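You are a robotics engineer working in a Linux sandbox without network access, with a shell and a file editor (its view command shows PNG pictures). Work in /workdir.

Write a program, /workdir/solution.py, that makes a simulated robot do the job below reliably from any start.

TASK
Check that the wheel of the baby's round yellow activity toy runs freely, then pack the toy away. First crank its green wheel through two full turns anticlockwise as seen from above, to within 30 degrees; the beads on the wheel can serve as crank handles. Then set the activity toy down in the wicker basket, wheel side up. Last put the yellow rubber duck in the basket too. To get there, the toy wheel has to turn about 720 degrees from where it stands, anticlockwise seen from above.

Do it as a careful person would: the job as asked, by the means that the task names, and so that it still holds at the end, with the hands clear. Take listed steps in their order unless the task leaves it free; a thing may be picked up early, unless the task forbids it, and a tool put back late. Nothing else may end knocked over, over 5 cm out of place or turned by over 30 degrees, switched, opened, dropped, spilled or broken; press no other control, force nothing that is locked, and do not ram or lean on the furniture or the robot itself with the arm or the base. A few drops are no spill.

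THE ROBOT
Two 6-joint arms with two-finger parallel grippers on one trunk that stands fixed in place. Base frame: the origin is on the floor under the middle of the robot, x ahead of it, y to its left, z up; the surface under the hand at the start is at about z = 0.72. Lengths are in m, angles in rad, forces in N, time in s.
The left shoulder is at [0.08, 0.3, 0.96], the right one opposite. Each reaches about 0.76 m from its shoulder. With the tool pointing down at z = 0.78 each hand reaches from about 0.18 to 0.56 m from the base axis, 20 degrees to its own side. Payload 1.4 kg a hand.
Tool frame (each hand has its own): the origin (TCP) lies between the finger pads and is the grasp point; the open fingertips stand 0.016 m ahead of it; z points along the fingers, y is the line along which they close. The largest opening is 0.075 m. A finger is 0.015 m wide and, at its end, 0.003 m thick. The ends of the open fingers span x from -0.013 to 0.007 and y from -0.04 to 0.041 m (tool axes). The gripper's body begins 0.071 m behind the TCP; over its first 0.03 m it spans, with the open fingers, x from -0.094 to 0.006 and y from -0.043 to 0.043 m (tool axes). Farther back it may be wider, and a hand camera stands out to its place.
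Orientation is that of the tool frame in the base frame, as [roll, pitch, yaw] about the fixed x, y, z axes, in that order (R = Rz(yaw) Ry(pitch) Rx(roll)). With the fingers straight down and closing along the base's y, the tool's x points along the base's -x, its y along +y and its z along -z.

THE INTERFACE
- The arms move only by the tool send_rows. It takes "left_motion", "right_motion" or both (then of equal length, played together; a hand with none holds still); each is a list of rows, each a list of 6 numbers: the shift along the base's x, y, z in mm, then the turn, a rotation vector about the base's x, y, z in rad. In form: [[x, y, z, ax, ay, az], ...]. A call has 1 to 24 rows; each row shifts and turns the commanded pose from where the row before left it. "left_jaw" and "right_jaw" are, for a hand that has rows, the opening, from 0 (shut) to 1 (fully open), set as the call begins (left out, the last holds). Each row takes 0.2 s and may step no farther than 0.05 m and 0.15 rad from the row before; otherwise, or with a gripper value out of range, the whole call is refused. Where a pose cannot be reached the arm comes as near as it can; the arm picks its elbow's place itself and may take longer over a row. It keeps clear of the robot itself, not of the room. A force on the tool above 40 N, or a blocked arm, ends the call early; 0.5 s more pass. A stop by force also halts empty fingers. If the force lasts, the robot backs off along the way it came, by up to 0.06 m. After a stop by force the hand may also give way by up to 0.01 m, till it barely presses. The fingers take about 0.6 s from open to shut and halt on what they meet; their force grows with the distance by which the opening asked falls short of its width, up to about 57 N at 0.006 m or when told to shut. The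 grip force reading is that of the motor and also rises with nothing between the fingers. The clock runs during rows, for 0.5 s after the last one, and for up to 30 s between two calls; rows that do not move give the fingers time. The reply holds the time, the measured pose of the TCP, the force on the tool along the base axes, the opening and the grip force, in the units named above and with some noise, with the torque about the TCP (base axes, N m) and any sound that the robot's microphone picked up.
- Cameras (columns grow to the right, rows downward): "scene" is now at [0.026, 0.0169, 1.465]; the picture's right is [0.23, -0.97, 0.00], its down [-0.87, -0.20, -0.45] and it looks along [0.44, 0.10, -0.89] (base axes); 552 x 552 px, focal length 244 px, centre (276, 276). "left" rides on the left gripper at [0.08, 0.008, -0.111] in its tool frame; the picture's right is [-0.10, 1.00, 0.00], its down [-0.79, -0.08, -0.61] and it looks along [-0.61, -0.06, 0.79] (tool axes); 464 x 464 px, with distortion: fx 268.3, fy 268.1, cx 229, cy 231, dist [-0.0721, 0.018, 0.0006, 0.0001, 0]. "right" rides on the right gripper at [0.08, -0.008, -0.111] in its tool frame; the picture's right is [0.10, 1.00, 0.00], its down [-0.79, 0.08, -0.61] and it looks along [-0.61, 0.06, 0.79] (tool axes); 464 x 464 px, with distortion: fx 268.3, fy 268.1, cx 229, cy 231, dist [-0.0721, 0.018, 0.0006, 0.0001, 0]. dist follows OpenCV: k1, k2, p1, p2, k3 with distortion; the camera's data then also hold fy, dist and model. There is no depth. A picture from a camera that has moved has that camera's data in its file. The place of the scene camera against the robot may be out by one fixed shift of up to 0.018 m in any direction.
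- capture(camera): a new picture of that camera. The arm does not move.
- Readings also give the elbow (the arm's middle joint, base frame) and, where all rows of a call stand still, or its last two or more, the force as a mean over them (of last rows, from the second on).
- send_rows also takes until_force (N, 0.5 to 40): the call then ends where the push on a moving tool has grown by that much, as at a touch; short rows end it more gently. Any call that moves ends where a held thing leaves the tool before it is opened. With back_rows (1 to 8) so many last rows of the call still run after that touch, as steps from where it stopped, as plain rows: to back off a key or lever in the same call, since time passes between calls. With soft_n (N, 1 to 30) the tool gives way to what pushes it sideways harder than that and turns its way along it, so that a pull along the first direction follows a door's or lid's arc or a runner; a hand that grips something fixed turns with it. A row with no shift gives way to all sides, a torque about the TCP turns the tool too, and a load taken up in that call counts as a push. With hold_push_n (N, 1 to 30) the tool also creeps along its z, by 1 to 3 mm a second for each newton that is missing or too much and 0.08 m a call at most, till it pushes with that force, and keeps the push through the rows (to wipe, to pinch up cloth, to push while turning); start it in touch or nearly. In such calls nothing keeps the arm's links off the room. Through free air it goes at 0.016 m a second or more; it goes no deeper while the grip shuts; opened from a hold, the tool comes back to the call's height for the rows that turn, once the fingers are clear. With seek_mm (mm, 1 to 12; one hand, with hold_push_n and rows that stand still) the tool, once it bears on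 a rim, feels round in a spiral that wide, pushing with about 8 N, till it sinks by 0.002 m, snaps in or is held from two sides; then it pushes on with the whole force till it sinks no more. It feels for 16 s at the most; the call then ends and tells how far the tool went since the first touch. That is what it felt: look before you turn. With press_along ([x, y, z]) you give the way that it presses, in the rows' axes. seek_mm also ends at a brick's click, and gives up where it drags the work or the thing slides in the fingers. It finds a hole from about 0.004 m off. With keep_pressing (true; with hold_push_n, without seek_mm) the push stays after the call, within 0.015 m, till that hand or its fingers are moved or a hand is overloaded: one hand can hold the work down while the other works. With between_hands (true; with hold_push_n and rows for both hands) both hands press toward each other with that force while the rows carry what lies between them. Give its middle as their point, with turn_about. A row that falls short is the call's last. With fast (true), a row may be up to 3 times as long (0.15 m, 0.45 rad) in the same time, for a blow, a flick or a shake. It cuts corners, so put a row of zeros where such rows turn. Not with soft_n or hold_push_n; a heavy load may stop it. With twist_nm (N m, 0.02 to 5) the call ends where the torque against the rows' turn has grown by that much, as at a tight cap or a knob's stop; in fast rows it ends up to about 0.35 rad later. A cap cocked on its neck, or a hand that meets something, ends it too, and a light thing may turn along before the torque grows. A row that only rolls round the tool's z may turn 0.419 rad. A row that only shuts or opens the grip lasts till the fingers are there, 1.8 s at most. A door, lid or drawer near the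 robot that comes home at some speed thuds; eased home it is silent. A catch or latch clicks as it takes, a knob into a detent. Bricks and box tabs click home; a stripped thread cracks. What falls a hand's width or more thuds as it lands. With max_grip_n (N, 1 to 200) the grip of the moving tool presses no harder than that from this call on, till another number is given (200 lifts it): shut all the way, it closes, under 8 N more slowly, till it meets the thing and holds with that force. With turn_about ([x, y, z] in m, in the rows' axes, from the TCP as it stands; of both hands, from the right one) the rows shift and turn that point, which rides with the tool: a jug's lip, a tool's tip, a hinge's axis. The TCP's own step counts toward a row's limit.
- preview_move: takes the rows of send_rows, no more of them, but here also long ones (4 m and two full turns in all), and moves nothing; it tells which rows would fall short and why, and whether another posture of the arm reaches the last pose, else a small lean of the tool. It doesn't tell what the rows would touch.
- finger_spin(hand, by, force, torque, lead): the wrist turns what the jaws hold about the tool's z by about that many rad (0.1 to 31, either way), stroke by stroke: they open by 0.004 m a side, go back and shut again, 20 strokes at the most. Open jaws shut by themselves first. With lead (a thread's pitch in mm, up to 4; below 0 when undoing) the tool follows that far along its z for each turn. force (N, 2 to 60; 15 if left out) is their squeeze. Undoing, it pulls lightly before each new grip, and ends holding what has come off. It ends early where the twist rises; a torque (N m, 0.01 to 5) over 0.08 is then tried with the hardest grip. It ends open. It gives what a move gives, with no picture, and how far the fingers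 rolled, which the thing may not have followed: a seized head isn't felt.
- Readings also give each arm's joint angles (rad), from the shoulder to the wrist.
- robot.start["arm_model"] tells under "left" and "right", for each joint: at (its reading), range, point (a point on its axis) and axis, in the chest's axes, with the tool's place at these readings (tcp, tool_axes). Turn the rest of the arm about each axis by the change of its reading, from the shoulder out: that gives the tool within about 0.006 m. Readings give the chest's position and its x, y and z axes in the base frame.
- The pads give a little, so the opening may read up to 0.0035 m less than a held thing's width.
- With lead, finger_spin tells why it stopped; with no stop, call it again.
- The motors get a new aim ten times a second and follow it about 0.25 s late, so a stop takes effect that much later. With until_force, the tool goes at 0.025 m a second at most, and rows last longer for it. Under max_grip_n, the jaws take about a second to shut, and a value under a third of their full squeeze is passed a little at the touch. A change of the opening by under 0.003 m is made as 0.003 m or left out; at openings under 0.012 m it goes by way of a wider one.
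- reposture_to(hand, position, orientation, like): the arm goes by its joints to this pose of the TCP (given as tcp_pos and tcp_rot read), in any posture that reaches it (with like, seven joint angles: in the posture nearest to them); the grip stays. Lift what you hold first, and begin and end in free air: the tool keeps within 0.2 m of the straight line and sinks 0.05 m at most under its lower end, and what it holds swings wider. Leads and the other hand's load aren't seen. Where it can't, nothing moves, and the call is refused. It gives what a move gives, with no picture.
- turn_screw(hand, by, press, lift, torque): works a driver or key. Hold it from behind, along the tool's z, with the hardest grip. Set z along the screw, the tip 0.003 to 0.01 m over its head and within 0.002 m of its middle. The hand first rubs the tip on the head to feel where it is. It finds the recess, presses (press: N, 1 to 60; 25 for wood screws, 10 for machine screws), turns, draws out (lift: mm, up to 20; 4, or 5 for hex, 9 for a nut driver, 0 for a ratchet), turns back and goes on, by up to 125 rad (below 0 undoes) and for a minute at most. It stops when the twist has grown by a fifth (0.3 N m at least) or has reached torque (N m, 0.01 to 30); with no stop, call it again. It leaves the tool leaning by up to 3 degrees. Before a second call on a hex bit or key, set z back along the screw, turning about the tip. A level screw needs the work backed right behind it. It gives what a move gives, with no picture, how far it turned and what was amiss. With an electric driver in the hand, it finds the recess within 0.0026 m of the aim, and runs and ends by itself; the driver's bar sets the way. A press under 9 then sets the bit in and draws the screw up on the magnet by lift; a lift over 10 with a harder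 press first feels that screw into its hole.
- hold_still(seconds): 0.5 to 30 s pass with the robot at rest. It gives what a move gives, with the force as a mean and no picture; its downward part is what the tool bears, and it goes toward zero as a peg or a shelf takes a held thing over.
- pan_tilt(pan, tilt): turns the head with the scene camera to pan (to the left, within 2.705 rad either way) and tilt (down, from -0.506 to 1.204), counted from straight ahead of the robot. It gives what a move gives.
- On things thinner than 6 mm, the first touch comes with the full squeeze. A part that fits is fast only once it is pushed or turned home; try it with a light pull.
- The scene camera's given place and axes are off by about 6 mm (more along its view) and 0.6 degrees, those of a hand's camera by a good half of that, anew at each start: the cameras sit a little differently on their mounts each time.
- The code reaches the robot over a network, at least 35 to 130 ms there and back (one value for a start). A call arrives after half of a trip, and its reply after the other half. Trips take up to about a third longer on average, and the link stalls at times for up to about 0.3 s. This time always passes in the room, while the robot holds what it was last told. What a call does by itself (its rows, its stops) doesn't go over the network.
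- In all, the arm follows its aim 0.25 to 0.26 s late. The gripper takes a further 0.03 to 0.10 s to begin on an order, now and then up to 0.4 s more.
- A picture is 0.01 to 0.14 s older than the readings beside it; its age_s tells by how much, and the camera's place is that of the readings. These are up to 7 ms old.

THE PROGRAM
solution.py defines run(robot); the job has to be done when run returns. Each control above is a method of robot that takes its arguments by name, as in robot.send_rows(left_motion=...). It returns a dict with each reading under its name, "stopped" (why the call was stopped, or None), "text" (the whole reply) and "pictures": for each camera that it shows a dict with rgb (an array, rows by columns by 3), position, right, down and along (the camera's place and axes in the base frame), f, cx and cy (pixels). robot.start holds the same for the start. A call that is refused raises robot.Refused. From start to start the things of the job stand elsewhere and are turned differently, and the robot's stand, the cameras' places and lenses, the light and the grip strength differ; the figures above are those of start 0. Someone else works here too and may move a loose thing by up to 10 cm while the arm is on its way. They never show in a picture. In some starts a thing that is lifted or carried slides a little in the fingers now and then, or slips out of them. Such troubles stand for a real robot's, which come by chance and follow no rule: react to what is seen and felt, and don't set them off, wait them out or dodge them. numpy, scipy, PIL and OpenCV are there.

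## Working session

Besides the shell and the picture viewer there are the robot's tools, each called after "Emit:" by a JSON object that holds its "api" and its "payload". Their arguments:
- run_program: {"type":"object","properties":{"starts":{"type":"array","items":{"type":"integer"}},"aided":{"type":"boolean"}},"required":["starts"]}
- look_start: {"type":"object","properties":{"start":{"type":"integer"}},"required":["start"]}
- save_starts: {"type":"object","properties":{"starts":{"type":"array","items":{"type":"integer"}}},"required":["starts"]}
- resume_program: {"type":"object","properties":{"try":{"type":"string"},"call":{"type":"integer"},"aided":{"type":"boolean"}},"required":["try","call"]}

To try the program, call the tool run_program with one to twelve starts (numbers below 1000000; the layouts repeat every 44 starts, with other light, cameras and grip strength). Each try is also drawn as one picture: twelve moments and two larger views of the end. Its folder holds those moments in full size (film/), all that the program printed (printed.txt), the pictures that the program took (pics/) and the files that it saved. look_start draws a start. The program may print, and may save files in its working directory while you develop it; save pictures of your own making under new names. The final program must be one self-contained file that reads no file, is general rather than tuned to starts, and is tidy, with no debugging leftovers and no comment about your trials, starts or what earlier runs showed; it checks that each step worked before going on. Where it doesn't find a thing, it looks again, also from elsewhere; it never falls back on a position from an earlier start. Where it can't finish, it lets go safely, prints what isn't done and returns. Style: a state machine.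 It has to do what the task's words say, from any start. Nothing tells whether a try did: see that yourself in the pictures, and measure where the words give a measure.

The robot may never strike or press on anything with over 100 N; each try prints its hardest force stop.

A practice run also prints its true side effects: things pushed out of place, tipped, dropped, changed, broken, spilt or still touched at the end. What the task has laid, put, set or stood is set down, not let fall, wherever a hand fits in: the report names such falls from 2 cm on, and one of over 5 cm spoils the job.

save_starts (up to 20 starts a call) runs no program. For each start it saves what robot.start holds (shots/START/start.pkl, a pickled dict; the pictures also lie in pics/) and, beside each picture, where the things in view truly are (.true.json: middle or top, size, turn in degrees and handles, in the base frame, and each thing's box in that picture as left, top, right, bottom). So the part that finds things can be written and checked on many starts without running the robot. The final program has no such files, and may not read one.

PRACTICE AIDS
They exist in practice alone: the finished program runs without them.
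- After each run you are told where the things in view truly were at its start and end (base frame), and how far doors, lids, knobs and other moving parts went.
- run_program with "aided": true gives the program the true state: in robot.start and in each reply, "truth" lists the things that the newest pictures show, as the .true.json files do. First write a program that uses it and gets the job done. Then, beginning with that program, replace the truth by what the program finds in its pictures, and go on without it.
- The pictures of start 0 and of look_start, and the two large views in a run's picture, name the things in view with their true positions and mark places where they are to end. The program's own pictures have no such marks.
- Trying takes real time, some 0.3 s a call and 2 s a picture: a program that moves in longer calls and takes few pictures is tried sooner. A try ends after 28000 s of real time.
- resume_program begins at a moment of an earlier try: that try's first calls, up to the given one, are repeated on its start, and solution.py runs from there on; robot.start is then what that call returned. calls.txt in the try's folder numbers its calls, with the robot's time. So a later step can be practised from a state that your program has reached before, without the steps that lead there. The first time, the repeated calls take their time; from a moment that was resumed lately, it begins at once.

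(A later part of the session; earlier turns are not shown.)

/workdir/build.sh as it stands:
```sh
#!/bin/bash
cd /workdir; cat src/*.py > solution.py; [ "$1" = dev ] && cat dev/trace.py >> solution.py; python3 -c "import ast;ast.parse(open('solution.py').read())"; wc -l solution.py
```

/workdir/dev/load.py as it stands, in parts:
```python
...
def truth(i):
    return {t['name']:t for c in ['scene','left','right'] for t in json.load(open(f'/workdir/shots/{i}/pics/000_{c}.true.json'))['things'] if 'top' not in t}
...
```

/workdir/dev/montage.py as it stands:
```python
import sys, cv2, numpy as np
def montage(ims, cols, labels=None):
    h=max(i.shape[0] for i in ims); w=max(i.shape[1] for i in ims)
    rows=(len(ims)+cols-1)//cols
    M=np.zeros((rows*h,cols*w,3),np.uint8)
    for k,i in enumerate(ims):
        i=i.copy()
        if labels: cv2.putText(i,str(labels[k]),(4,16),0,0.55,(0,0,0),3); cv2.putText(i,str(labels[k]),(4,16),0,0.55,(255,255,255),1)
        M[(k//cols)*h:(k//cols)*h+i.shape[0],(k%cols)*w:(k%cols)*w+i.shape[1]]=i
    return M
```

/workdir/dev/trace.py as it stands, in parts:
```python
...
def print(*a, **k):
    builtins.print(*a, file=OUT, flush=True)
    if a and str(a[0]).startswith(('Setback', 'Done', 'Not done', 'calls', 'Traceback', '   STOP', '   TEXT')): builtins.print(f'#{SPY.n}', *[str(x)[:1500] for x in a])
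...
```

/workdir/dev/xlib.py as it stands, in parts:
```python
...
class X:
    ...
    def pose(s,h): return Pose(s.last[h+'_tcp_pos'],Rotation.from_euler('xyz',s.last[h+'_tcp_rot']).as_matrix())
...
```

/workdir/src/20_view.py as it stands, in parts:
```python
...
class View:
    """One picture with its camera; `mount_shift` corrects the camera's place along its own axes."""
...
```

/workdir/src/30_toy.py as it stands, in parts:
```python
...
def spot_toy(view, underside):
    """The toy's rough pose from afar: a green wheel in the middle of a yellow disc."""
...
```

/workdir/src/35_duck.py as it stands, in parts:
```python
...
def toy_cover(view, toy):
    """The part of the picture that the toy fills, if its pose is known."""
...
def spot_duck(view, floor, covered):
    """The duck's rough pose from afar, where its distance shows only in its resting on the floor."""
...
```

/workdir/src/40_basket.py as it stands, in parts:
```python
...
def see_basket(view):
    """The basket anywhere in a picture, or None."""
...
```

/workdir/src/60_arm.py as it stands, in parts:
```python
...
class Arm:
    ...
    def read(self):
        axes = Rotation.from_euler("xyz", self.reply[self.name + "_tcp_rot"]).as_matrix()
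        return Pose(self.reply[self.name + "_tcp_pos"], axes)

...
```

```bash
cd /workdir && cat > dev/t_duck.py <<'EOF'
exec(open('/workdir/dev/load.py').read())
for i in (map(int,sys.argv[1:]) if sys.argv[1:] else range(20)):
    d=pickle.load(open(f'shots/{i}/start.pkl','rb')); v=View(d['pictures']['scene']); T=truth(i); t=spot_toy(v,.72); TT=T['baby activity toy']
    b=see_basket(v); TB=T.get('wicker basket')
    print(i,'basket',b and (((b.pose.p-[*TB['centre'][:2],.72])*1000).round(0)[:2],round(b.quality,2)),end=' | ')
    print('toy',t and (((t.pose.p-[*TT['centre'][:2],.72])*1000).round(0)[:2],round((np.degrees(t.pose.yaw)-TT['yaw']+180)%360-180),round(t.quality,2)),end=' | ')
    t0=time.time(); k=spot_duck(v,.72,toy_cover(v,t and t.pose)); D=T.get('rubber duck',{'centre':[0,0],'yaw':0})
    print('duck %.1fs'%(time.time()-t0),k and (((k.pose.p-[*D['centre'][:2],.72])*1000).round(0),round((np.degrees(k.pose.yaw)-D['yaw']+180)%360-180),round(np.degrees(k.pose.lean)),round(k.quality,2)))
EOF
python3 dev/t_duck.py; ./build.sh dev
```

```text
0 basket (array([ 6., -3.]), np.float64(0.65)) | toy (array([ 6., -6.]), 2, np.float32(0.84)) | duck 0.6s (array([ 8., -8.,  0.]), -3, 1, np.float64(0.95))
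1 basket (array([-0., 14.]), np.float64(0.52)) | toy (array([ 4., 13.]), 2, np.float32(0.87)) | duck 0.6s (array([ 4., 12.,  0.]), 5, 0, np.float64(0.93))
2 basket (array([11., -4.]), np.float64(0.7)) | toy (array([ 10., -10.]), -2, np.float32(0.82)) | duck 0.6s (array([ 19., -16.,   0.]), 3, 1, np.float64(0.96))
3 basket (array([ 8., -2.]), np.float64(0.56)) | toy (array([17., -3.]), 1, np.float32(0.83)) | duck 0.4s (array([28., -9.,  0.]), 2, 1, np.float64(0.94))
4 basket (array([-11.,   5.]), np.float64(0.69)) | toy (array([ 8., -3.]), 1, np.float32(0.87)) | duck 0.6s (array([15., -7.,  0.]), 3, 1, np.float64(0.99))
5 basket (array([-26.,  -1.]), np.float64(0.63)) | toy (array([-12.,   2.]), 1, np.float32(0.82)) | duck 0.5s (array([-10.,   0.,   0.]), -6, 0, np.float64(0.96))
6 basket (array([-0.,  4.]), np.float64(0.68)) | toy (array([-3., -3.]), 0, np.float32(0.84)) | duck 0.6s (array([-2., -3.,  0.]), 0, 1, np.float64(0.82))
7 basket (array([ 8., -4.]), np.float64(0.62)) | toy (array([ 3., -9.]), 1, np.float32(0.86)) | duck 0.6s (array([  6., -10.,   0.]), 0, 1, np.float64(0.95))
8 basket (array([ 6., -7.]), np.float64(0.68)) | toy (array([20., -8.]), 0, np.float32(0.83)) | duck 0.4s (array([ 33., -17.,   0.]), -1, 1, np.float64(0.99))
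9 basket (array([-3., -9.]), np.float64(0.7)) | toy (array([  4., -12.]), -2, np.float32(0.83)) | duck 0.7s None
10 basket (array([1., 4.]), np.float64(0.76)) | toy (array([1., 1.]), -3, np.float32(0.72)) | duck 0.5s (array([7., 3., 0.]), -85, 0, np.float64(0.83))
11 basket (array([-15.,   6.]), np.float64(0.57)) | toy (array([-11.,   5.]), 0, np.float32(0.69)) | duck 0.5s (array([-16.,   9.,   0.]), -10, 2, np.float64(0.78))
12 basket (array([-4., -9.]), np.float64(0.61)) | toy (array([-2., -7.]), 1, np.float32(0.81)) | duck 0.6s (array([ -1., -10.,   0.]), 0, 2, np.float64(0.96))
13 basket (array([2., 7.]), np.float64(0.76)) | toy (array([7., 1.]), 2, np.float32(0.83)) | duck 0.7s (array([11.,  2.,  0.]), 4, 1, np.float64(1.0))
14 basket (array([  8., -11.]), np.float64(0.67)) | toy (array([ 9., -9.]), 0, np.float32(0.8)) | duck 0.0s None
15 basket (array([-3., -3.]), np.float64(0.59)) | toy (array([ 4., -3.]), 1, np.float32(0.83)) | duck 0.4s (array([ 4., -8.,  0.]), 2, 0, np.float64(0.91))
16 basket (array([0., 9.]), np.float64(0.71)) | toy (array([-1.,  5.]), 1, np.float32(0.79)) | duck 0.7s (array([5., 5., 0.]), 1, 1, np.float64(0.91))
17 basket (array([-10.,  -6.]), np.float64(0.6)) | toy (array([-10.,  -4.]), 0, np.float32(0.82)) | duck 0.4s (array([-11.,  -3.,   0.]), 1, 1, np.float64(1.0))
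18 basket (array([2., 2.]), np.float64(0.56)) | toy (array([-4., -3.]), 0, np.float32(0.83)) | duck 0.5s (array([-3., -3.,  0.]), 3, 1, np.float64(0.84))
19 basket (array([-2., 10.]), np.float64(0.56)) | toy (array([-3.,  4.]), 1, np.float32(0.86)) | duck 0.5s (array([-1.,  9.,  0.]), -69, 1, np.float64(0.95))
1697 solution.py
```

Emit:
{"api": "run_program", "payload": {"starts": [0,10,11,13,15,17,19], "aided": true}}

```text
start 0: the program ran to its end; ended at 532 s after 471 calls; force stops 0; side effects: none; picture: runs/011_start0/film.png
truly, at the start (base frame, m): toy wheel middle [0.562, -0.077, 0.759], turned to 0.0 degrees (shut 0.0, open 180.0); baby activity toy middle [0.561, -0.079, 0.736], turned 154.0 degrees; wicker basket top [0.361, 0.223, 0.728], turned 10.0 degrees; rubber duck middle [0.572, -0.269, 0.758], turned 16.0 degrees; wicker basket middle [0.361, 0.223, 0.785], turned 10.0 degrees; toy car middle [0.35, -0.42, 0.751], turned -90.0 degrees; right toy key middle [0.537, -0.025, 0.754], slid to -0.0 (shut 0.0, open 0.003); screwdriver middle [0.718, 0.351, 0.733], turned 42.0 degrees; left toy key middle [0.618, -0.065, 0.754], slid to -0.0 (shut 0.0, open 0.003); screwdriver middle [0.68, -0.568, 0.731], turned 84.0 degrees; loose right pink cabinet door middle [0.692, 0.627, 0.855], turned 132.0 degrees
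truly, at the end (base frame, m): toy wheel middle [0.415, 0.228, 0.767], turned to 714.5 degrees (shut 0.0, open 180.0); baby activity toy middle [0.415, 0.226, 0.744], turned -165.0 degrees; wicker basket top [0.361, 0.223, 0.728], turned 10.0 degrees; rubber duck middle [0.275, 0.251, 0.766], turned 94.0 degrees; wicker basket middle [0.361, 0.223, 0.785], turned 10.0 degrees; toy car middle [0.35, -0.42, 0.751], turned -90.0 degrees; right toy key middle [0.362, 0.251, 0.762], slid to -0.0 (shut 0.0, open 0.003)
truly, parts that move: toy wheel turns from 0 (shut) to 180 (open) degrees: 0 at the start, -0.3 to 719 on the way, 714.5 at the end; right toy key slides from 0 (shut) to 3 (open) mm: -0 at the start, -0 to -0 on the way, -0 at the end; left toy key slides from 0 (shut) to 3 (open) mm: -0 at the start, -0 to -0 on the way, -0 at the end; loose left panel upper front barb slides from 0 (shut) to 4 (open) mm: -0 at the start, -0 to -0 on the way, -0 at the end; loose right panel upper rear barb slides from 0 (shut) to 4 (open) mm: -0 at the start, -0 to -0 on the way, -0 at the end; right pink door pivot pin slides from 0 (shut) to 8 (open) mm: -0 at the start, -0 to -0 on the way, -0 at the end; right orange cabinet door turns from 0 (shut) to 150 (open) degrees: 0 at the start, 0 to 0 on the way, 0 at the end; left orange cabinet door turns from 0 (shut) to 150 (open) degrees: 0 at the start, 0 to 0 on the way, 0 at the end
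#471 Done: the wheel turned 715 degrees; the toy and the duck are in the basket.
#471 calls 471 time 532.2 cpu 21

start 10: the program ran to its end; ended at 356 s after 317 calls; force stops 0; side effects: none; picture: runs/011_start10/film.png
truly, at the start (base frame, m): toy wheel middle [0.404, -0.123, 0.759], turned to 0.0 degrees (shut 0.0, open 180.0); baby activity toy middle [0.404, -0.125, 0.736], turned -177.0 degrees; wicker basket top [0.411, 0.3, 0.728], turned 149.0 degrees; rubber duck middle [0.654, -0.227, 0.758], turned -158.0 degrees; wicker basket middle [0.411, 0.3, 0.785], turned 149.0 degrees; toy car middle [0.4, -0.32, 0.751], turned -90.0 degrees; right toy key middle [0.357, -0.089, 0.754], slid to -0.0 (shut 0.0, open 0.003); left toy key middle [0.447, -0.085, 0.754], slid to -0.0 (shut 0.0, open 0.003); screwdriver middle [0.768, 0.451, 0.733], turned 42.0 degrees
truly, at the end (base frame, m): toy wheel middle [0.457, 0.275, 0.767], turned to 718.8 degrees (shut 0.0, open 180.0); baby activity toy middle [0.456, 0.273, 0.744], turned 146.0 degrees; wicker basket top [0.411, 0.3, 0.728], turned 149.0 degrees; rubber duck middle [0.36, 0.387, 0.766], turned -80.0 degrees; wicker basket middle [0.411, 0.3, 0.785], turned 149.0 degrees; toy car middle [0.4, -0.32, 0.751], turned -90.0 degrees; cabinet top panel middle [0.384, -0.815, 0.74], turned -94.0 degrees; right toy key middle [0.44, 0.33, 0.762], slid to -0.0 (shut 0.0, open 0.003)
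truly, parts that move: toy wheel turns from 0 (shut) to 180 (open) degrees: 0 at the start, 0 to 724.1 on the way, 718.8 at the end; right toy key slides from 0 (shut) to 3 (open) mm: -0 at the start, -0 to -0 on the way, -0 at the end; left toy key slides from 0 (shut) to 3 (open) mm: -0 at the start, -0 to -0 on the way, -0 at the end; right orange cabinet door turns from 0 (shut) to 150 (open) degrees: 0 at the start, 0 to 0 on the way, 0 at the end
#317 Done: the wheel turned 720 degrees; the toy and the duck are in the basket.
#317 calls 317 time 356.3 cpu 19

start 11: the program ran to its end; ended at 427 s after 359 calls; force stops 0; side effects: none; picture: runs/011_start11/film.png
truly, at the start (base frame, m): toy wheel middle [0.415, -0.105, 0.759], turned to 0.0 degrees (shut 0.0, open 180.0); baby activity toy middle [0.415, -0.103, 0.736], turned 0.0 degrees; wicker basket top [0.408, 0.239, 0.728], turned -14.0 degrees; rubber duck middle [0.692, -0.289, 0.758], turned -158.0 degrees; wicker basket middle [0.408, 0.239, 0.785], turned -14.0 degrees; toy car middle [0.4, -0.42, 0.751], turned -90.0 degrees; left toy key middle [0.37, -0.141, 0.754], slid to -0.0 (shut 0.0, open 0.003); right toy key middle [0.46, -0.141, 0.754], slid to -0.0 (shut 0.0, open 0.003); screwdriver middle [0.768, 0.351, 0.733], turned 42.0 degrees; screwdriver middle [0.73, -0.568, 0.731], turned 84.0 degrees
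truly, at the end (base frame, m): toy wheel middle [0.459, 0.223, 0.767], turned to 719.4 degrees (shut 0.0, open 180.0); baby activity toy middle [0.46, 0.225, 0.744], turned -12.0 degrees; wicker basket top [0.408, 0.239, 0.728], turned -14.0 degrees; rubber duck middle [0.328, 0.295, 0.766], turned -53.0 degrees; wicker basket middle [0.408, 0.239, 0.785], turned -14.0 degrees; toy car middle [0.4, -0.42, 0.751], turned -90.0 degrees
truly, parts that move: toy wheel turns from 0 (shut) to 180 (open) degrees: 0 at the start, 0 to 720.8 on the way, 719.4 at the end; left toy key slides from 0 (shut) to 3 (open) mm: -0 at the start, -0 to -0 on the way, -0 at the end; right toy key slides from 0 (shut) to 3 (open) mm: -0 at the start, -0 to -0 on the way, -0 at the end; right orange cabinet door turns from 0 (shut) to 150 (open) degrees: 0 at the start, 0 to 0 on the way, 0 at the end; left orange cabinet door turns from 0 (shut) to 150 (open) degrees: 0 at the start, 0 to 0 on the way, 0 at the end; right orange door handle screw turns from 0 (shut) to 720 (open) degrees: 0 at the start, 0 to 0 on the way, 0 at the end; left teal door pivot pin slides from 0 (shut) to 8 (open) mm: -0 at the start, -0 to -0 on the way, -0 at the end; left teal door handle screw turns from 0 (shut) to 720 (open) degrees: -0 at the start, -0 to -0 on the way, -0 at the end
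#359 Done: the wheel turned 720 degrees; the toy and the duck are in the basket.
#359 calls 359 time 426.5 cpu 24

start 13: the program ran to its end; ended at 414 s after 368 calls; force stops 0; side effects: none; picture: runs/011_start13/film.png
truly, at the start (base frame, m): toy wheel middle [0.431, -0.178, 0.759], turned to 0.0 degrees (shut 0.0, open 180.0); baby activity toy middle [0.43, -0.177, 0.736], turned 46.0 degrees; wicker basket top [0.406, 0.168, 0.728], turned 4.0 degrees; rubber duck middle [0.693, -0.262, 0.758], turned -151.0 degrees; wicker basket middle [0.406, 0.168, 0.785], turned 4.0 degrees; left toy key middle [0.426, -0.236, 0.754], slid to -0.0 (shut 0.0, open 0.003); toy car middle [0.4, -0.42, 0.751], turned -90.0 degrees; right toy key middle [0.489, -0.171, 0.754], slid to -0.0 (shut 0.0, open 0.003); screwdriver middle [0.768, 0.351, 0.733], turned 42.0 degrees; screwdriver middle [0.73, -0.568, 0.731], turned 84.0 degrees
truly, at the end (base frame, m): toy wheel middle [0.357, 0.162, 0.767], turned to 717.9 degrees (shut 0.0, open 180.0); baby activity toy middle [0.357, 0.164, 0.744], turned 5.0 degrees; wicker basket top [0.406, 0.168, 0.728], turned 4.0 degrees; rubber duck middle [0.5, 0.213, 0.766], turned -126.0 degrees; wicker basket middle [0.406, 0.168, 0.785], turned 4.0 degrees; toy car middle [0.4, -0.42, 0.751], turned -90.0 degrees
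truly, parts that move: toy wheel turns from 0 (shut) to 180 (open) degrees: 0 at the start, 0 to 718.9 on the way, 717.9 at the end; left toy key slides from 0 (shut) to 3 (open) mm: -0 at the start, -0 to -0 on the way, -0 at the end; right toy key slides from 0 (shut) to 3 (open) mm: -0 at the start, -0 to -0 on the way, -0 at the end; right orange cabinet door turns from 0 (shut) to 150 (open) degrees: 0 at the start, 0 to 0 on the way, 0 at the end; left orange cabinet door turns from 0 (shut) to 150 (open) degrees: 0 at the start, 0 to 0 on the way, 0 at the end; right orange door handle screw turns from 0 (shut) to 720 (open) degrees: 0 at the start, 0 to 0 on the way, 0 at the end; left pink door pivot pin slides from 0 (shut) to 8 (open) mm: -0 at the start, -0 to -0 on the way, -0 at the end
#240    STOP stopped in row 5 (right hand): the held thing left the tool; the commanded pose is now the measured one
#240    TEXT ['stopped in row 5 (right hand): the held thing left the tool; the commanded pose is now the measured one']
#240 Setback: the right arm stopped in row 5 (right hand): the held thing left the tool; the commanded pose is now the measured one
#368 Done: the wheel turned 718 degrees; the toy and the duck are in the basket.
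#368 calls 368 time 414.4 cpu 27

start 15: the program ran to its end; ended at 488 s after 457 calls; force stops 0; side effects: none; picture: runs/011_start15/film.png
truly, at the start (base frame, m): toy wheel middle [0.494, -0.072, 0.759], turned to 0.0 degrees (shut 0.0, open 180.0); baby activity toy middle [0.494, -0.074, 0.736], turned 179.0 degrees; wicker basket top [0.435, 0.271, 0.728], turned -174.0 degrees; rubber duck middle [0.489, -0.336, 0.758], turned 139.0 degrees; wicker basket middle [0.435, 0.271, 0.785], turned -174.0 degrees; toy car middle [0.35, -0.37, 0.751], turned -90.0 degrees; right toy key middle [0.449, -0.036, 0.754], slid to -0.0 (shut 0.0, open 0.003); left toy key middle [0.539, -0.036, 0.754], slid to -0.0 (shut 0.0, open 0.003); screwdriver middle [0.68, -0.518, 0.731], turned 84.0 degrees; screwdriver middle [0.718, 0.401, 0.733], turned 42.0 degrees
truly, at the end (base frame, m): toy wheel middle [0.388, 0.264, 0.767], turned to 716.9 degrees (shut 0.0, open 180.0); baby activity toy middle [0.388, 0.262, 0.744], turned -177.0 degrees; wicker basket top [0.435, 0.271, 0.728], turned -174.0 degrees; rubber duck middle [0.529, 0.305, 0.766], turned 108.0 degrees; wicker basket middle [0.435, 0.271, 0.785], turned -174.0 degrees; toy car middle [0.35, -0.37, 0.751], turned -90.0 degrees; right toy key middle [0.341, 0.298, 0.762], slid to -0.0 (shut 0.0, open 0.003); left toy key middle [0.431, 0.302, 0.762], slid to -0.0 (shut 0.0, open 0.003); cabinet top panel middle [0.334, -0.865, 0.74], turned -94.0 degrees
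truly, parts that move: toy wheel turns from 0 (shut) to 180 (open) degrees: 0 at the start, -0.3 to 718.4 on the way, 716.9 at the end; right toy key slides from 0 (shut) to 3 (open) mm: -0 at the start, -0 to -0 on the way, -0 at the end; left toy key slides from 0 (shut) to 3 (open) mm: -0 at the start, -0 to -0 on the way, -0 at the end; left teal door pivot pin slides from 0 (shut) to 8 (open) mm: -0 at the start, -0 to -0 on the way, -0 at the end; left pink door pivot pin slides from 0 (shut) to 8 (open) mm: -0 at the start, -0 to -0 on the way, -0 at the end; left pink door handle screw turns from 0 (shut) to 720 (open) degrees: -0 at the start, -0 to -0 on the way, -0 at the end; left teal door handle screw turns from 0 (shut) to 720 (open) degrees: -0 at the start, -0 to -0 on the way, -0 at the end
#276    STOP stopped in row 9 (left hand): the held thing left the tool; the commanded pose is now the measured one
#276    TEXT ['heard: thud', 'stopped in row 9 (left hand): the held thing left the tool; the commanded pose is now the measured one']
#276 Setback: the left arm stopped in row 9 (left hand): the held thing left the tool; the commanded pose is now the measured one
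#306    STOP stopped in row 6 (left hand): the held thing left the tool; the commanded pose is now the measured one
#306    TEXT ['stopped in row 6 (left hand): the held thing left the tool; the commanded pose is now the measured one']
#306 Setback: the left arm stopped in row 6 (left hand): the held thing left the tool; the commanded pose is now the measured one
#457 Done: the wheel turned 717 degrees; the toy and the duck are in the basket.
#457 calls 457 time 487.8 cpu 19

start 17: the program ran to its end; ended at 381 s after 366 calls; force stops 0; side effects: none; picture: runs/011_start17/film.png
truly, at the start (base frame, m): toy wheel middle [0.413, 0.02, 0.759], turned to 0.0 degrees (shut 0.0, open 180.0); baby activity toy middle [0.411, 0.02, 0.736], turned 92.0 degrees; wicker basket top [0.444, 0.272, 0.728], turned 173.0 degrees; rubber duck middle [0.452, -0.166, 0.758], turned -122.0 degrees; wicker basket middle [0.444, 0.272, 0.785], turned 173.0 degrees; toy car middle [0.35, -0.37, 0.751], turned -90.0 degrees; right toy key middle [0.447, 0.066, 0.754], slid to -0.0 (shut 0.0, open 0.003); left toy key middle [0.451, -0.024, 0.754], slid to -0.0 (shut 0.0, open 0.003); screwdriver middle [0.68, -0.518, 0.731], turned 84.0 degrees; screwdriver middle [0.718, 0.401, 0.733], turned 42.0 degrees
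truly, at the end (base frame, m): toy wheel middle [0.396, 0.277, 0.767], turned to 719.6 degrees (shut 0.0, open 180.0); baby activity toy middle [0.394, 0.277, 0.744], turned 86.0 degrees; wicker basket top [0.444, 0.272, 0.728], turned 173.0 degrees; rubber duck middle [0.545, 0.288, 0.766], turned -108.0 degrees; wicker basket middle [0.444, 0.272, 0.785], turned 173.0 degrees; toy car middle [0.35, -0.37, 0.751], turned -90.0 degrees; cabinet top panel middle [0.334, -0.865, 0.74], turned -94.0 degrees; right toy key middle [0.435, 0.32, 0.762], slid to -0.0 (shut 0.0, open 0.003)
truly, parts that move: toy wheel turns from 0 (shut) to 180 (open) degrees: 0 at the start, -0.1 to 719.6 on the way, 719.6 at the end; right toy key slides from 0 (shut) to 3 (open) mm: -0 at the start, -0 to -0 on the way, -0 at the end; left toy key slides from 0 (shut) to 3 (open) mm: -0 at the start, -0 to -0 on the way, -0 at the end; right pink door pivot pin slides from 0 (shut) to 8 (open) mm: -0 at the start, -0 to -0 on the way, -0 at the end; left teal door pivot pin slides from 0 (shut) to 8 (open) mm: -0 at the start, -0 to -0 on the way, -0 at the end; left pink door pivot pin slides from 0 (shut) to 8 (open) mm: -0 at the start, -0 to -0 on the way, -0 at the end
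#366 Done: the wheel turned 720 degrees; the toy and the duck are in the basket.
#366 calls 366 time 380.8 cpu 13

start 19: the program ran to its end; ended at 325 s after 295 calls; force stops 0; side effects: none; picture: runs/011_start19/film.png
truly, at the start (base frame, m): toy wheel middle [0.39, -0.059, 0.759], turned to 0.0 degrees (shut 0.0, open 180.0); baby activity toy middle [0.388, -0.058, 0.736], turned 71.0 degrees; wicker basket top [0.451, 0.269, 0.728], turned 10.0 degrees; rubber duck middle [0.678, -0.233, 0.758], turned -167.0 degrees; wicker basket middle [0.451, 0.269, 0.785], turned 10.0 degrees; toy car middle [0.4, -0.32, 0.751], turned -90.0 degrees; left toy key middle [0.41, -0.113, 0.754], slid to -0.0 (shut 0.0, open 0.003); right toy key middle [0.438, -0.028, 0.754], slid to -0.0 (shut 0.0, open 0.003); screwdriver middle [0.73, -0.468, 0.731], turned 84.0 degrees; screwdriver middle [0.768, 0.451, 0.733], turned 42.0 degrees
truly, at the end (base frame, m): toy wheel middle [0.406, 0.261, 0.767], turned to 721.7 degrees (shut 0.0, open 180.0); baby activity toy middle [0.406, 0.263, 0.744], turned 5.0 degrees; wicker basket top [0.451, 0.269, 0.728], turned 10.0 degrees; rubber duck middle [0.562, 0.247, 0.766], turned -169.0 degrees; wicker basket middle [0.451, 0.269, 0.785], turned 10.0 degrees; cabinet top panel middle [0.384, -0.815, 0.74], turned -94.0 degrees; toy car middle [0.4, -0.32, 0.751], turned -90.0 degrees
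truly, parts that move: toy wheel turns from 0 (shut) to 180 (open) degrees: 0 at the start, 0 to 722.6 on the way, 721.7 at the end; left toy key slides from 0 (shut) to 3 (open) mm: -0 at the start, -0 to -0 on the way, -0 at the end; right toy key slides from 0 (shut) to 3 (open) mm: -0 at the start, -0 to -0 on the way, -0 at the end; right orange cabinet door turns from 0 (shut) to 150 (open) degrees: 0 at the start, 0 to 0 on the way, 0 at the end; right orange door handle screw turns from 0 (shut) to 720 (open) degrees: 0 at the start, 0 to 0 on the way, 0 at the end; left teal door pivot pin slides from 0 (shut) to 8 (open) mm: -0 at the start, -0 to -0 on the way, -0 at the end; left pink door pivot pin slides from 0 (shut) to 8 (open) mm: -0 at the start, -0 to -0 on the way, -0 at the end
#295 Done: the wheel turned 722 degrees; the toy and the duck are in the basket.
#295 calls 295 time 325.0 cpu 15
```

```bash
cd /workdir && cut -c1-230 runs/011_start15/trace.txt | sed -n '/\[2[3-9][0-9]/,$p' | head -120
```

```text
[236  241.3] release
      #240  toy q 0.98 at [ 0.45  -0.014  0.737] yaw -148 lean 0.0 in tool [-1.3  4.6 66.7] miss [-3.7 -1.6 53.9] turned 716.4 skew [-0.6 -0.6] gap 0.0706 ([0.451, -0.016, 0.737], -146.0, 0, 716.6)
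[240  244.6] survey
      basket by head (array([0.434, 0.269, 0.721]), 6.4, 0.77)
      basket (array([0.436, 0.27 ]), 7.0) toy [ 0.45  -0.014  0.72 ] duck [ 0.491 -0.34   0.72 ] shift [ 0.002  0.001 -0.006] [array([-0.1  ,  1.575,  0.   ]), array([-0.571, -0.571,  0.   ])]
[244  251.4] decide
      plan left activity toy cost 3.7 yaw 89 tilt 0 stroke 0 stop False
[244  251.4] approach
      #250  toy q 0.99 at [ 0.449 -0.022  0.739] yaw -145 lean 0.0 in tool [ 5.8 -3.9 77.5] miss [ 1.6  7.6 64.8] turned 716.5 skew [0.7 2.2] gap 0.0711 ([0.451, -0.016, 0.737], -146.0, 0, 716.6)
[250  262.0] grip
      #256  toy q 0.95 at [ 0.448 -0.022  0.739] yaw -145 lean 0.0 in tool [-1.4 -0.3 36.6] miss [ 0.3  0.7 23.8] turned 716.5 skew [0.6 2.1] gap 0.0711 ([0.451, -0.016, 0.737], -146.0, 0, 716.6)
      #264  toy q 0.90 at [ 0.449 -0.022  0.739] yaw -145 lean 0.0 in tool [-2.4 -1.7 16.2] miss [-1.5  0.7  3.4] turned 716.7 skew [0.5 2.2] gap 0.0711 ([0.451, -0.016, 0.737], -146.0, 0, 716.6)
      #271  toy q 0.90 at [ 0.45  -0.021  0.738] yaw -145 lean 0.0 in tool [-2.2  0.7 13.7] miss [ 0.3 -0.6  0.9] turned 716.5 skew [0.5 2. ] gap 0.0711 ([0.451, -0.016, 0.737], -146.0, 0, 716.6)
[272  279.5] lift
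      #274  toy q 0.89 at [ 0.442 -0.016  0.76 ] yaw -145 lean 2.7 in tool [-2.2  0.  13.7]  turned 716.4 skew [0.5 2. ] gap 0.0559 ([0.443, -0.011, 0.756], -147.0, 3, 716.7)
[274  281.2] carry_to_basket
   STOP stopped in row 9 (left hand): the held thing left the tool; the commanded pose is now the measured one
   TEXT ['heard: thud', 'stopped in row 9 (left hand): the held thing left the tool; the commanded pose is now the measured one']
Setback: the left arm stopped in row 9 (left hand): the held thing left the tool; the commanded pose is now the measured one
[276  284.5] recover
[278  286.4] survey
      basket by head (array([0.436, 0.27 , 0.72 ]), 6.4, 0.76)
      basket (array([0.436, 0.27 ]), 7.0) toy [ 0.44  -0.009  0.72 ] duck [ 0.491 -0.34   0.72 ] shift [ 0.002  0.001 -0.006] [array([0.541, 1.994, 0.   ]), array([-0.571, -0.571,  0.   ])]
[282  292.9] decide
      plan left activity toy cost 3.6 yaw 79 tilt 0 stroke 0 stop False
[282  292.9] approach
      #288  toy q 0.98 at [ 0.439 -0.012  0.739] yaw -147 lean 0.0 in tool [ 3.3 -0.8 80.7] miss [ 3.3  4.6 67.8] turned 716.6 skew [0.6 2.1] gap 0.0708 ([0.44, -0.007, 0.737], -148.0, 0, 716.6)
[288  303.4] grip
      #291  toy q 0.94 at [ 0.438 -0.013  0.739] yaw -147 lean 0.0 in tool [-1.4 -1.4 36.6] miss [-0.4  1.3 23.8] turned 716.4 skew [0.5 2. ] gap 0.0708 ([0.44, -0.007, 0.737], -148.0, 0, 716.6)
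      #297  toy q 0.88 at [ 0.439 -0.011  0.739] yaw -147 lean 0.0 in tool [-2.5 -0.2 18.2] miss [-0.5 -0.3  5.4] turned 716.8 skew [0.6 2.1] gap 0.0708 ([0.44, -0.007, 0.737], -148.0, 0, 716.6)
      #304  toy q 0.87 at [ 0.439 -0.011  0.738] yaw -146 lean 0.0 in tool [-2.1  0.7 13.6] miss [ 0.4 -0.6  0.8] turned 716.5 skew [0.6 1.9] gap 0.0708 ([0.44, -0.007, 0.737], -148.0, 0, 716.6)
[305  316.8] lift
   STOP stopped in row 6 (left hand): the held thing left the tool; the commanded pose is now the measured one
   TEXT ['stopped in row 6 (left hand): the held thing left the tool; the commanded pose is now the measured one']
Setback: the left arm stopped in row 6 (left hand): the held thing left the tool; the commanded pose is now the measured one
[306  319.5] recover
[309  323.0] survey
      basket by head (array([0.435, 0.269, 0.721]), 6.4, 0.77)
      basket (array([0.436, 0.27 ]), 7.0) toy [ 0.434 -0.006  0.72 ] duck [ 0.491 -0.34   0.72 ] shift [ 0.002  0.001 -0.006] [array([0.56 , 1.878, 0.   ]), array([-0.571, -0.571,  0.   ])]
[313  330.1] decide
      plan left activity toy cost 3.6 yaw 69 tilt 0 stroke 0 stop False
[313  330.1] approach
      #319  toy q 0.97 at [ 0.432 -0.009  0.738] yaw -147 lean 0.0 in tool [ 1.2 -5.  79. ] miss [ 0.8  5.9 66.2] turned 717.4 skew [0.8 2.1] gap 0.0706 ([0.435, -0.004, 0.737], -148.0, 0, 717.4)
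[319  340.5] grip
      #322  toy q 0.92 at [ 0.433 -0.009  0.738] yaw -147 lean 0.0 in tool [-2.3 -0.  38.1] miss [-0.4 -0.1 25.3] turned 717.5 skew [0.6 2.1] gap 0.0706 ([0.435, -0.004, 0.737], -148.0, 0, 717.4)
      #330  toy q 0.85 at [ 0.432 -0.009  0.739] yaw -147 lean 0.0 in tool [-3.1 -0.8 17.8] miss [-1.3  0.2  5.1] turned 717.4 skew [0.6 2. ] gap 0.0706 ([0.435, -0.004, 0.737], -148.0, 0, 717.4)
      #335  toy q 0.82 at [ 0.433 -0.009  0.739] yaw -147 lean 0.0 in tool [-2.5 -0.1 11.9] miss [-0.4 -0.2 -0.9] turned 717.6 skew [0.6 2.2] gap 0.0706 ([0.435, -0.004, 0.737], -148.0, 0, 717.4)
[336  354.2] lift
      #338  toy q 0.73 at [ 0.425 -0.003  0.763] yaw -147 lean 2.6 in tool [-2.7 -0.  11.5]  turned 717.3 skew [0.6 2.2] gap 0.0559 ([0.428, 0.002, 0.76], -148.0, 2, 717.5)
[338  355.9] carry_to_basket
      #341  toy q 0.68 at [0.386 0.264 0.894] yaw -175 lean 0.8 in tool [-2.9  0.  11.4]  turned 716.7 skew [0.6 2.2] gap 0.0559 ([0.387, 0.262, 0.892], -177.0, 1, 716.4)
      basket by head (array([0.435, 0.27 , 0.719]), 6.4, 0.54)
      lowered: miss [ 0.9 -0.3 -0. ] trail [ 2.6 -1.2 13. ] z [125.6 100.8  76.8  53.9  29.8  16.3  14.3  10.1   6.1   2.   -0.4  -0.8  -1.3  -1.6] Fz [1.4, 0.2, 0.1, -0.1, 1.2, -1.5, -0.1, -0.1, -0.9, -0.6, 0.5, 4.3, 5.8, 7.3]
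[356  373.6] release
      #360  toy q 0.89 at [0.388 0.263 0.745] yaw -176 lean 0.0 in tool [-6.1 -0.1 69.5] miss [-3.5  1.1 56.8] turned 717.0 skew [0.3 1.9] gap 0.0711 ([0.388, 0.262, 0.745], -177.0, 0, 716.9)
[360  377.0] survey
      basket by head (array([0.436, 0.27 , 0.72 ]), 6.3, 0.78)
      basket (array([0.436, 0.27 ]), 7.0) toy [0.388 0.263 0.729] duck [ 0.491 -0.34   0.72 ] shift [ 0.002  0.001 -0.006] [array([0.331, 1.87 , 0.   ]), array([-0.571, -0.571,  0.   ])]
[363  382.0] decide
      plan right rubber duck cost 5.7 yaw -36 tilt 0 stroke 0 stop True
[363  382.0] approach
      #368 duck q 0.80 at [ 0.488 -0.337  0.749] yaw 137 lean 0.0 in tool [-0.2  5.7 71.4] miss [-0.4 -6.5 68.4]  gap 0.0676 ([0.489, -0.336, 0.758], 139.0, 0, '')
[368  389.5] grip
      #371 duck q 0.84 at [ 0.488 -0.335  0.75 ] yaw 137 lean 0.0 in tool [-2.1  2.5 26.5] miss [-0.2 -3.1 23.5]  gap 0.0676 ([0.489, -0.336, 0.758], 139.0, 0, '')
      #376 duck q 0.78 at [ 0.488 -0.335  0.75 ] yaw 137 lean 0.0 in tool [-5.  -0.7  8.8] miss [-0.3  1.2  5.9]  gap 0.0676 ([0.489, -0.336, 0.758], 139.0, 0, '')
      #381 duck q 0.82 at [ 0.488 -0.336  0.75 ] yaw 137 lean 0.0 in tool [-4.5 -0.9  2.2] miss [ 0.2  1.  -0.8]  gap 0.0676 ([0.489, -0.336, 0.758], 139.0, 0, '')
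[382  401.0] lift
      #384 duck q 0.81 at [ 0.481 -0.336  0.781] yaw 136 lean 3.0 in tool [-6.9  0.5  1.7]   gap 0.0421 ([0.483, -0.336, 0.789], 139.0, 2, '')
[384  402.7] carry_to_table
      #387 duck q 0.70 at [ 0.442 -0.049  0.782] yaw 133 lean 3.8 in tool [-10.5   2.6   5.8]   gap 0.0421 ([0.441, -0.047, 0.794], 139.0, 1, '')
      lowered: miss [ 4.5  2.3 -4.7] trail [ 2.4  0.3 12.3] z [12.2 11.2  9.4  9.   8.4  3.3 -0.6 -3.7 -4.1 -4.2] Fz [-2.6, -0.4, 0.6, 0.2, 1.3, 0.7, 1.0, 0.6, 3.4, 5.1]
[397  415.1] release
      #401 duck q 0.85 at [ 0.446 -0.041  0.75 ] yaw 140 lean 0.0 in tool [-11.1   9.   58.2] miss [-15.   -5.4  54.1]  gap 0.0621 ([0.446, -0.041, 0.758], 142.0, 0, '')
[401  418.4] survey
      basket by head (array([0.437, 0.27 , 0.72 ]), 6.4, 0.75)
      basket (array([0.436, 0.27 ]), 7.0) toy [0.388 0.263 0.729] duck [ 0.446 -0.041  0.719] shift [ 0.002  0.001 -0.006] [array([0.331, 1.87 , 0.   ]), array([-0.571, -0.571,  0.   ])]
[405  424.8] decide
      plan left rubber duck cost 4.5 yaw -18 tilt 8 stroke 0 stop False
[405  424.8] approach
      #411 duck q 0.78 at [ 0.443 -0.048  0.755] yaw 142 lean 0.0 in tool [-6.8 -6.9 66.8] miss [-0.2 13.8 62.7]  gap 0.0681 ([0.446, -0.041, 0.758], 142.0, 0, '')
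[411  437.1] grip
      #414 duck q 0.90 at [ 0.442 -0.049  0.755] yaw 143 lean 0.0 in tool [-3.5 -1.9 29.5] miss [ 0.1  3.8 26.3]  gap 0.0681 ([0.446, -0.041, 0.758], 142.0, 0, '')
      #419 duck q 0.90 at [ 0.443 -0.048  0.754] yaw 143 lean 0.0 in tool [-4.8  1.4  9. ] miss [-2.   0.7  5.9]  gap 0.0681 ([0.446, -0.041, 0.758], 142.0, 0, '')
      #422 duck q 0.88 at [ 0.443 -0.048  0.754] yaw 144 lean 0.0 in tool [-4.   0.8  3.3] miss [-0.8 -0.4  0.3]  gap 0.0681 ([0.446, -0.041, 0.758], 142.0, 0, '')
[423  446.7] lift
      #425 duck q 0.81 at [ 0.44  -0.046  0.782] yaw 146 lean 4.6 in tool [-7.6  0.   2.3]   gap 0.0419 ([0.442, -0.038, 0.788], 143.0, 2, '')
[425  448.5] carry_to_basket
      #429 duck q 0.56 at [0.525 0.31  0.904] yaw 117 lean 5.5 in tool [-10.5  -0.1   3.7]   gap 0.0419 ([0.524, 0.311, 0.915], 113.0, 3, '')
      basket by head (array([0.436, 0.27 , 0.72 ]), 6.3, 0.7)
      lowered: miss [ 1.3  0.9 -2.3] trail [ 2.1  0.2 10.7] z [124.6  99.9  81.5  59.5  35.   22.7  16.5  14.5  10.1   8.3   3.5   0.1  -2.4  -2.6] Fz [1.2, 0.1, 1.3, 1.7, 0.7, 1.9, 0.4, 1.9, 1.4, 1.7, 0.7, 1.1, 2.6, 5.0]
[444  467.7] release
      #448 rubber duck NOT SEEN ([0.529, 0.305, 0.766], 108.0, 0, '')
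[448  471.2] survey
      basket by head (array([0.436, 0.27 , 0.72 ]), 6.3, 0.77)
      basket (array([0.436, 0.27 ]), 7.0) toy [0.388 0.263 0.729] duck [0.529 0.312 0.726] shift [ 0.002  0.001 -0.006] [array([0.331, 1.87 , 0.   ]), array([-0.571, -0.571,  0.   ])]
[452  479.6] decide
[452  479.6] verify
      #455  toy q 0.87 at [0.388 0.263 0.744] yaw -176 lean 0.0 in tool [-35.4 -10.1 215. ]  turned 717.3 skew [0.4 2. ] gap 0.0619 ([0.388, 0.262, 0.744], -177.0, 0, 716.9)
      #455 duck q 0.77 at [0.522 0.306 0.766] yaw 110 lean 0.0 in tool [-159.7   56.7  189.6] miss [-160.1  -48.3  188.3]  gap 0.0619 ([0.529, 0.305, 0.766], 108.0, 0, '')
[455  483.7] finish
Done: the wheel turned 717 degrees; the toy and the duck are in the basket.
calls 457 time 487.8 cpu 19
```

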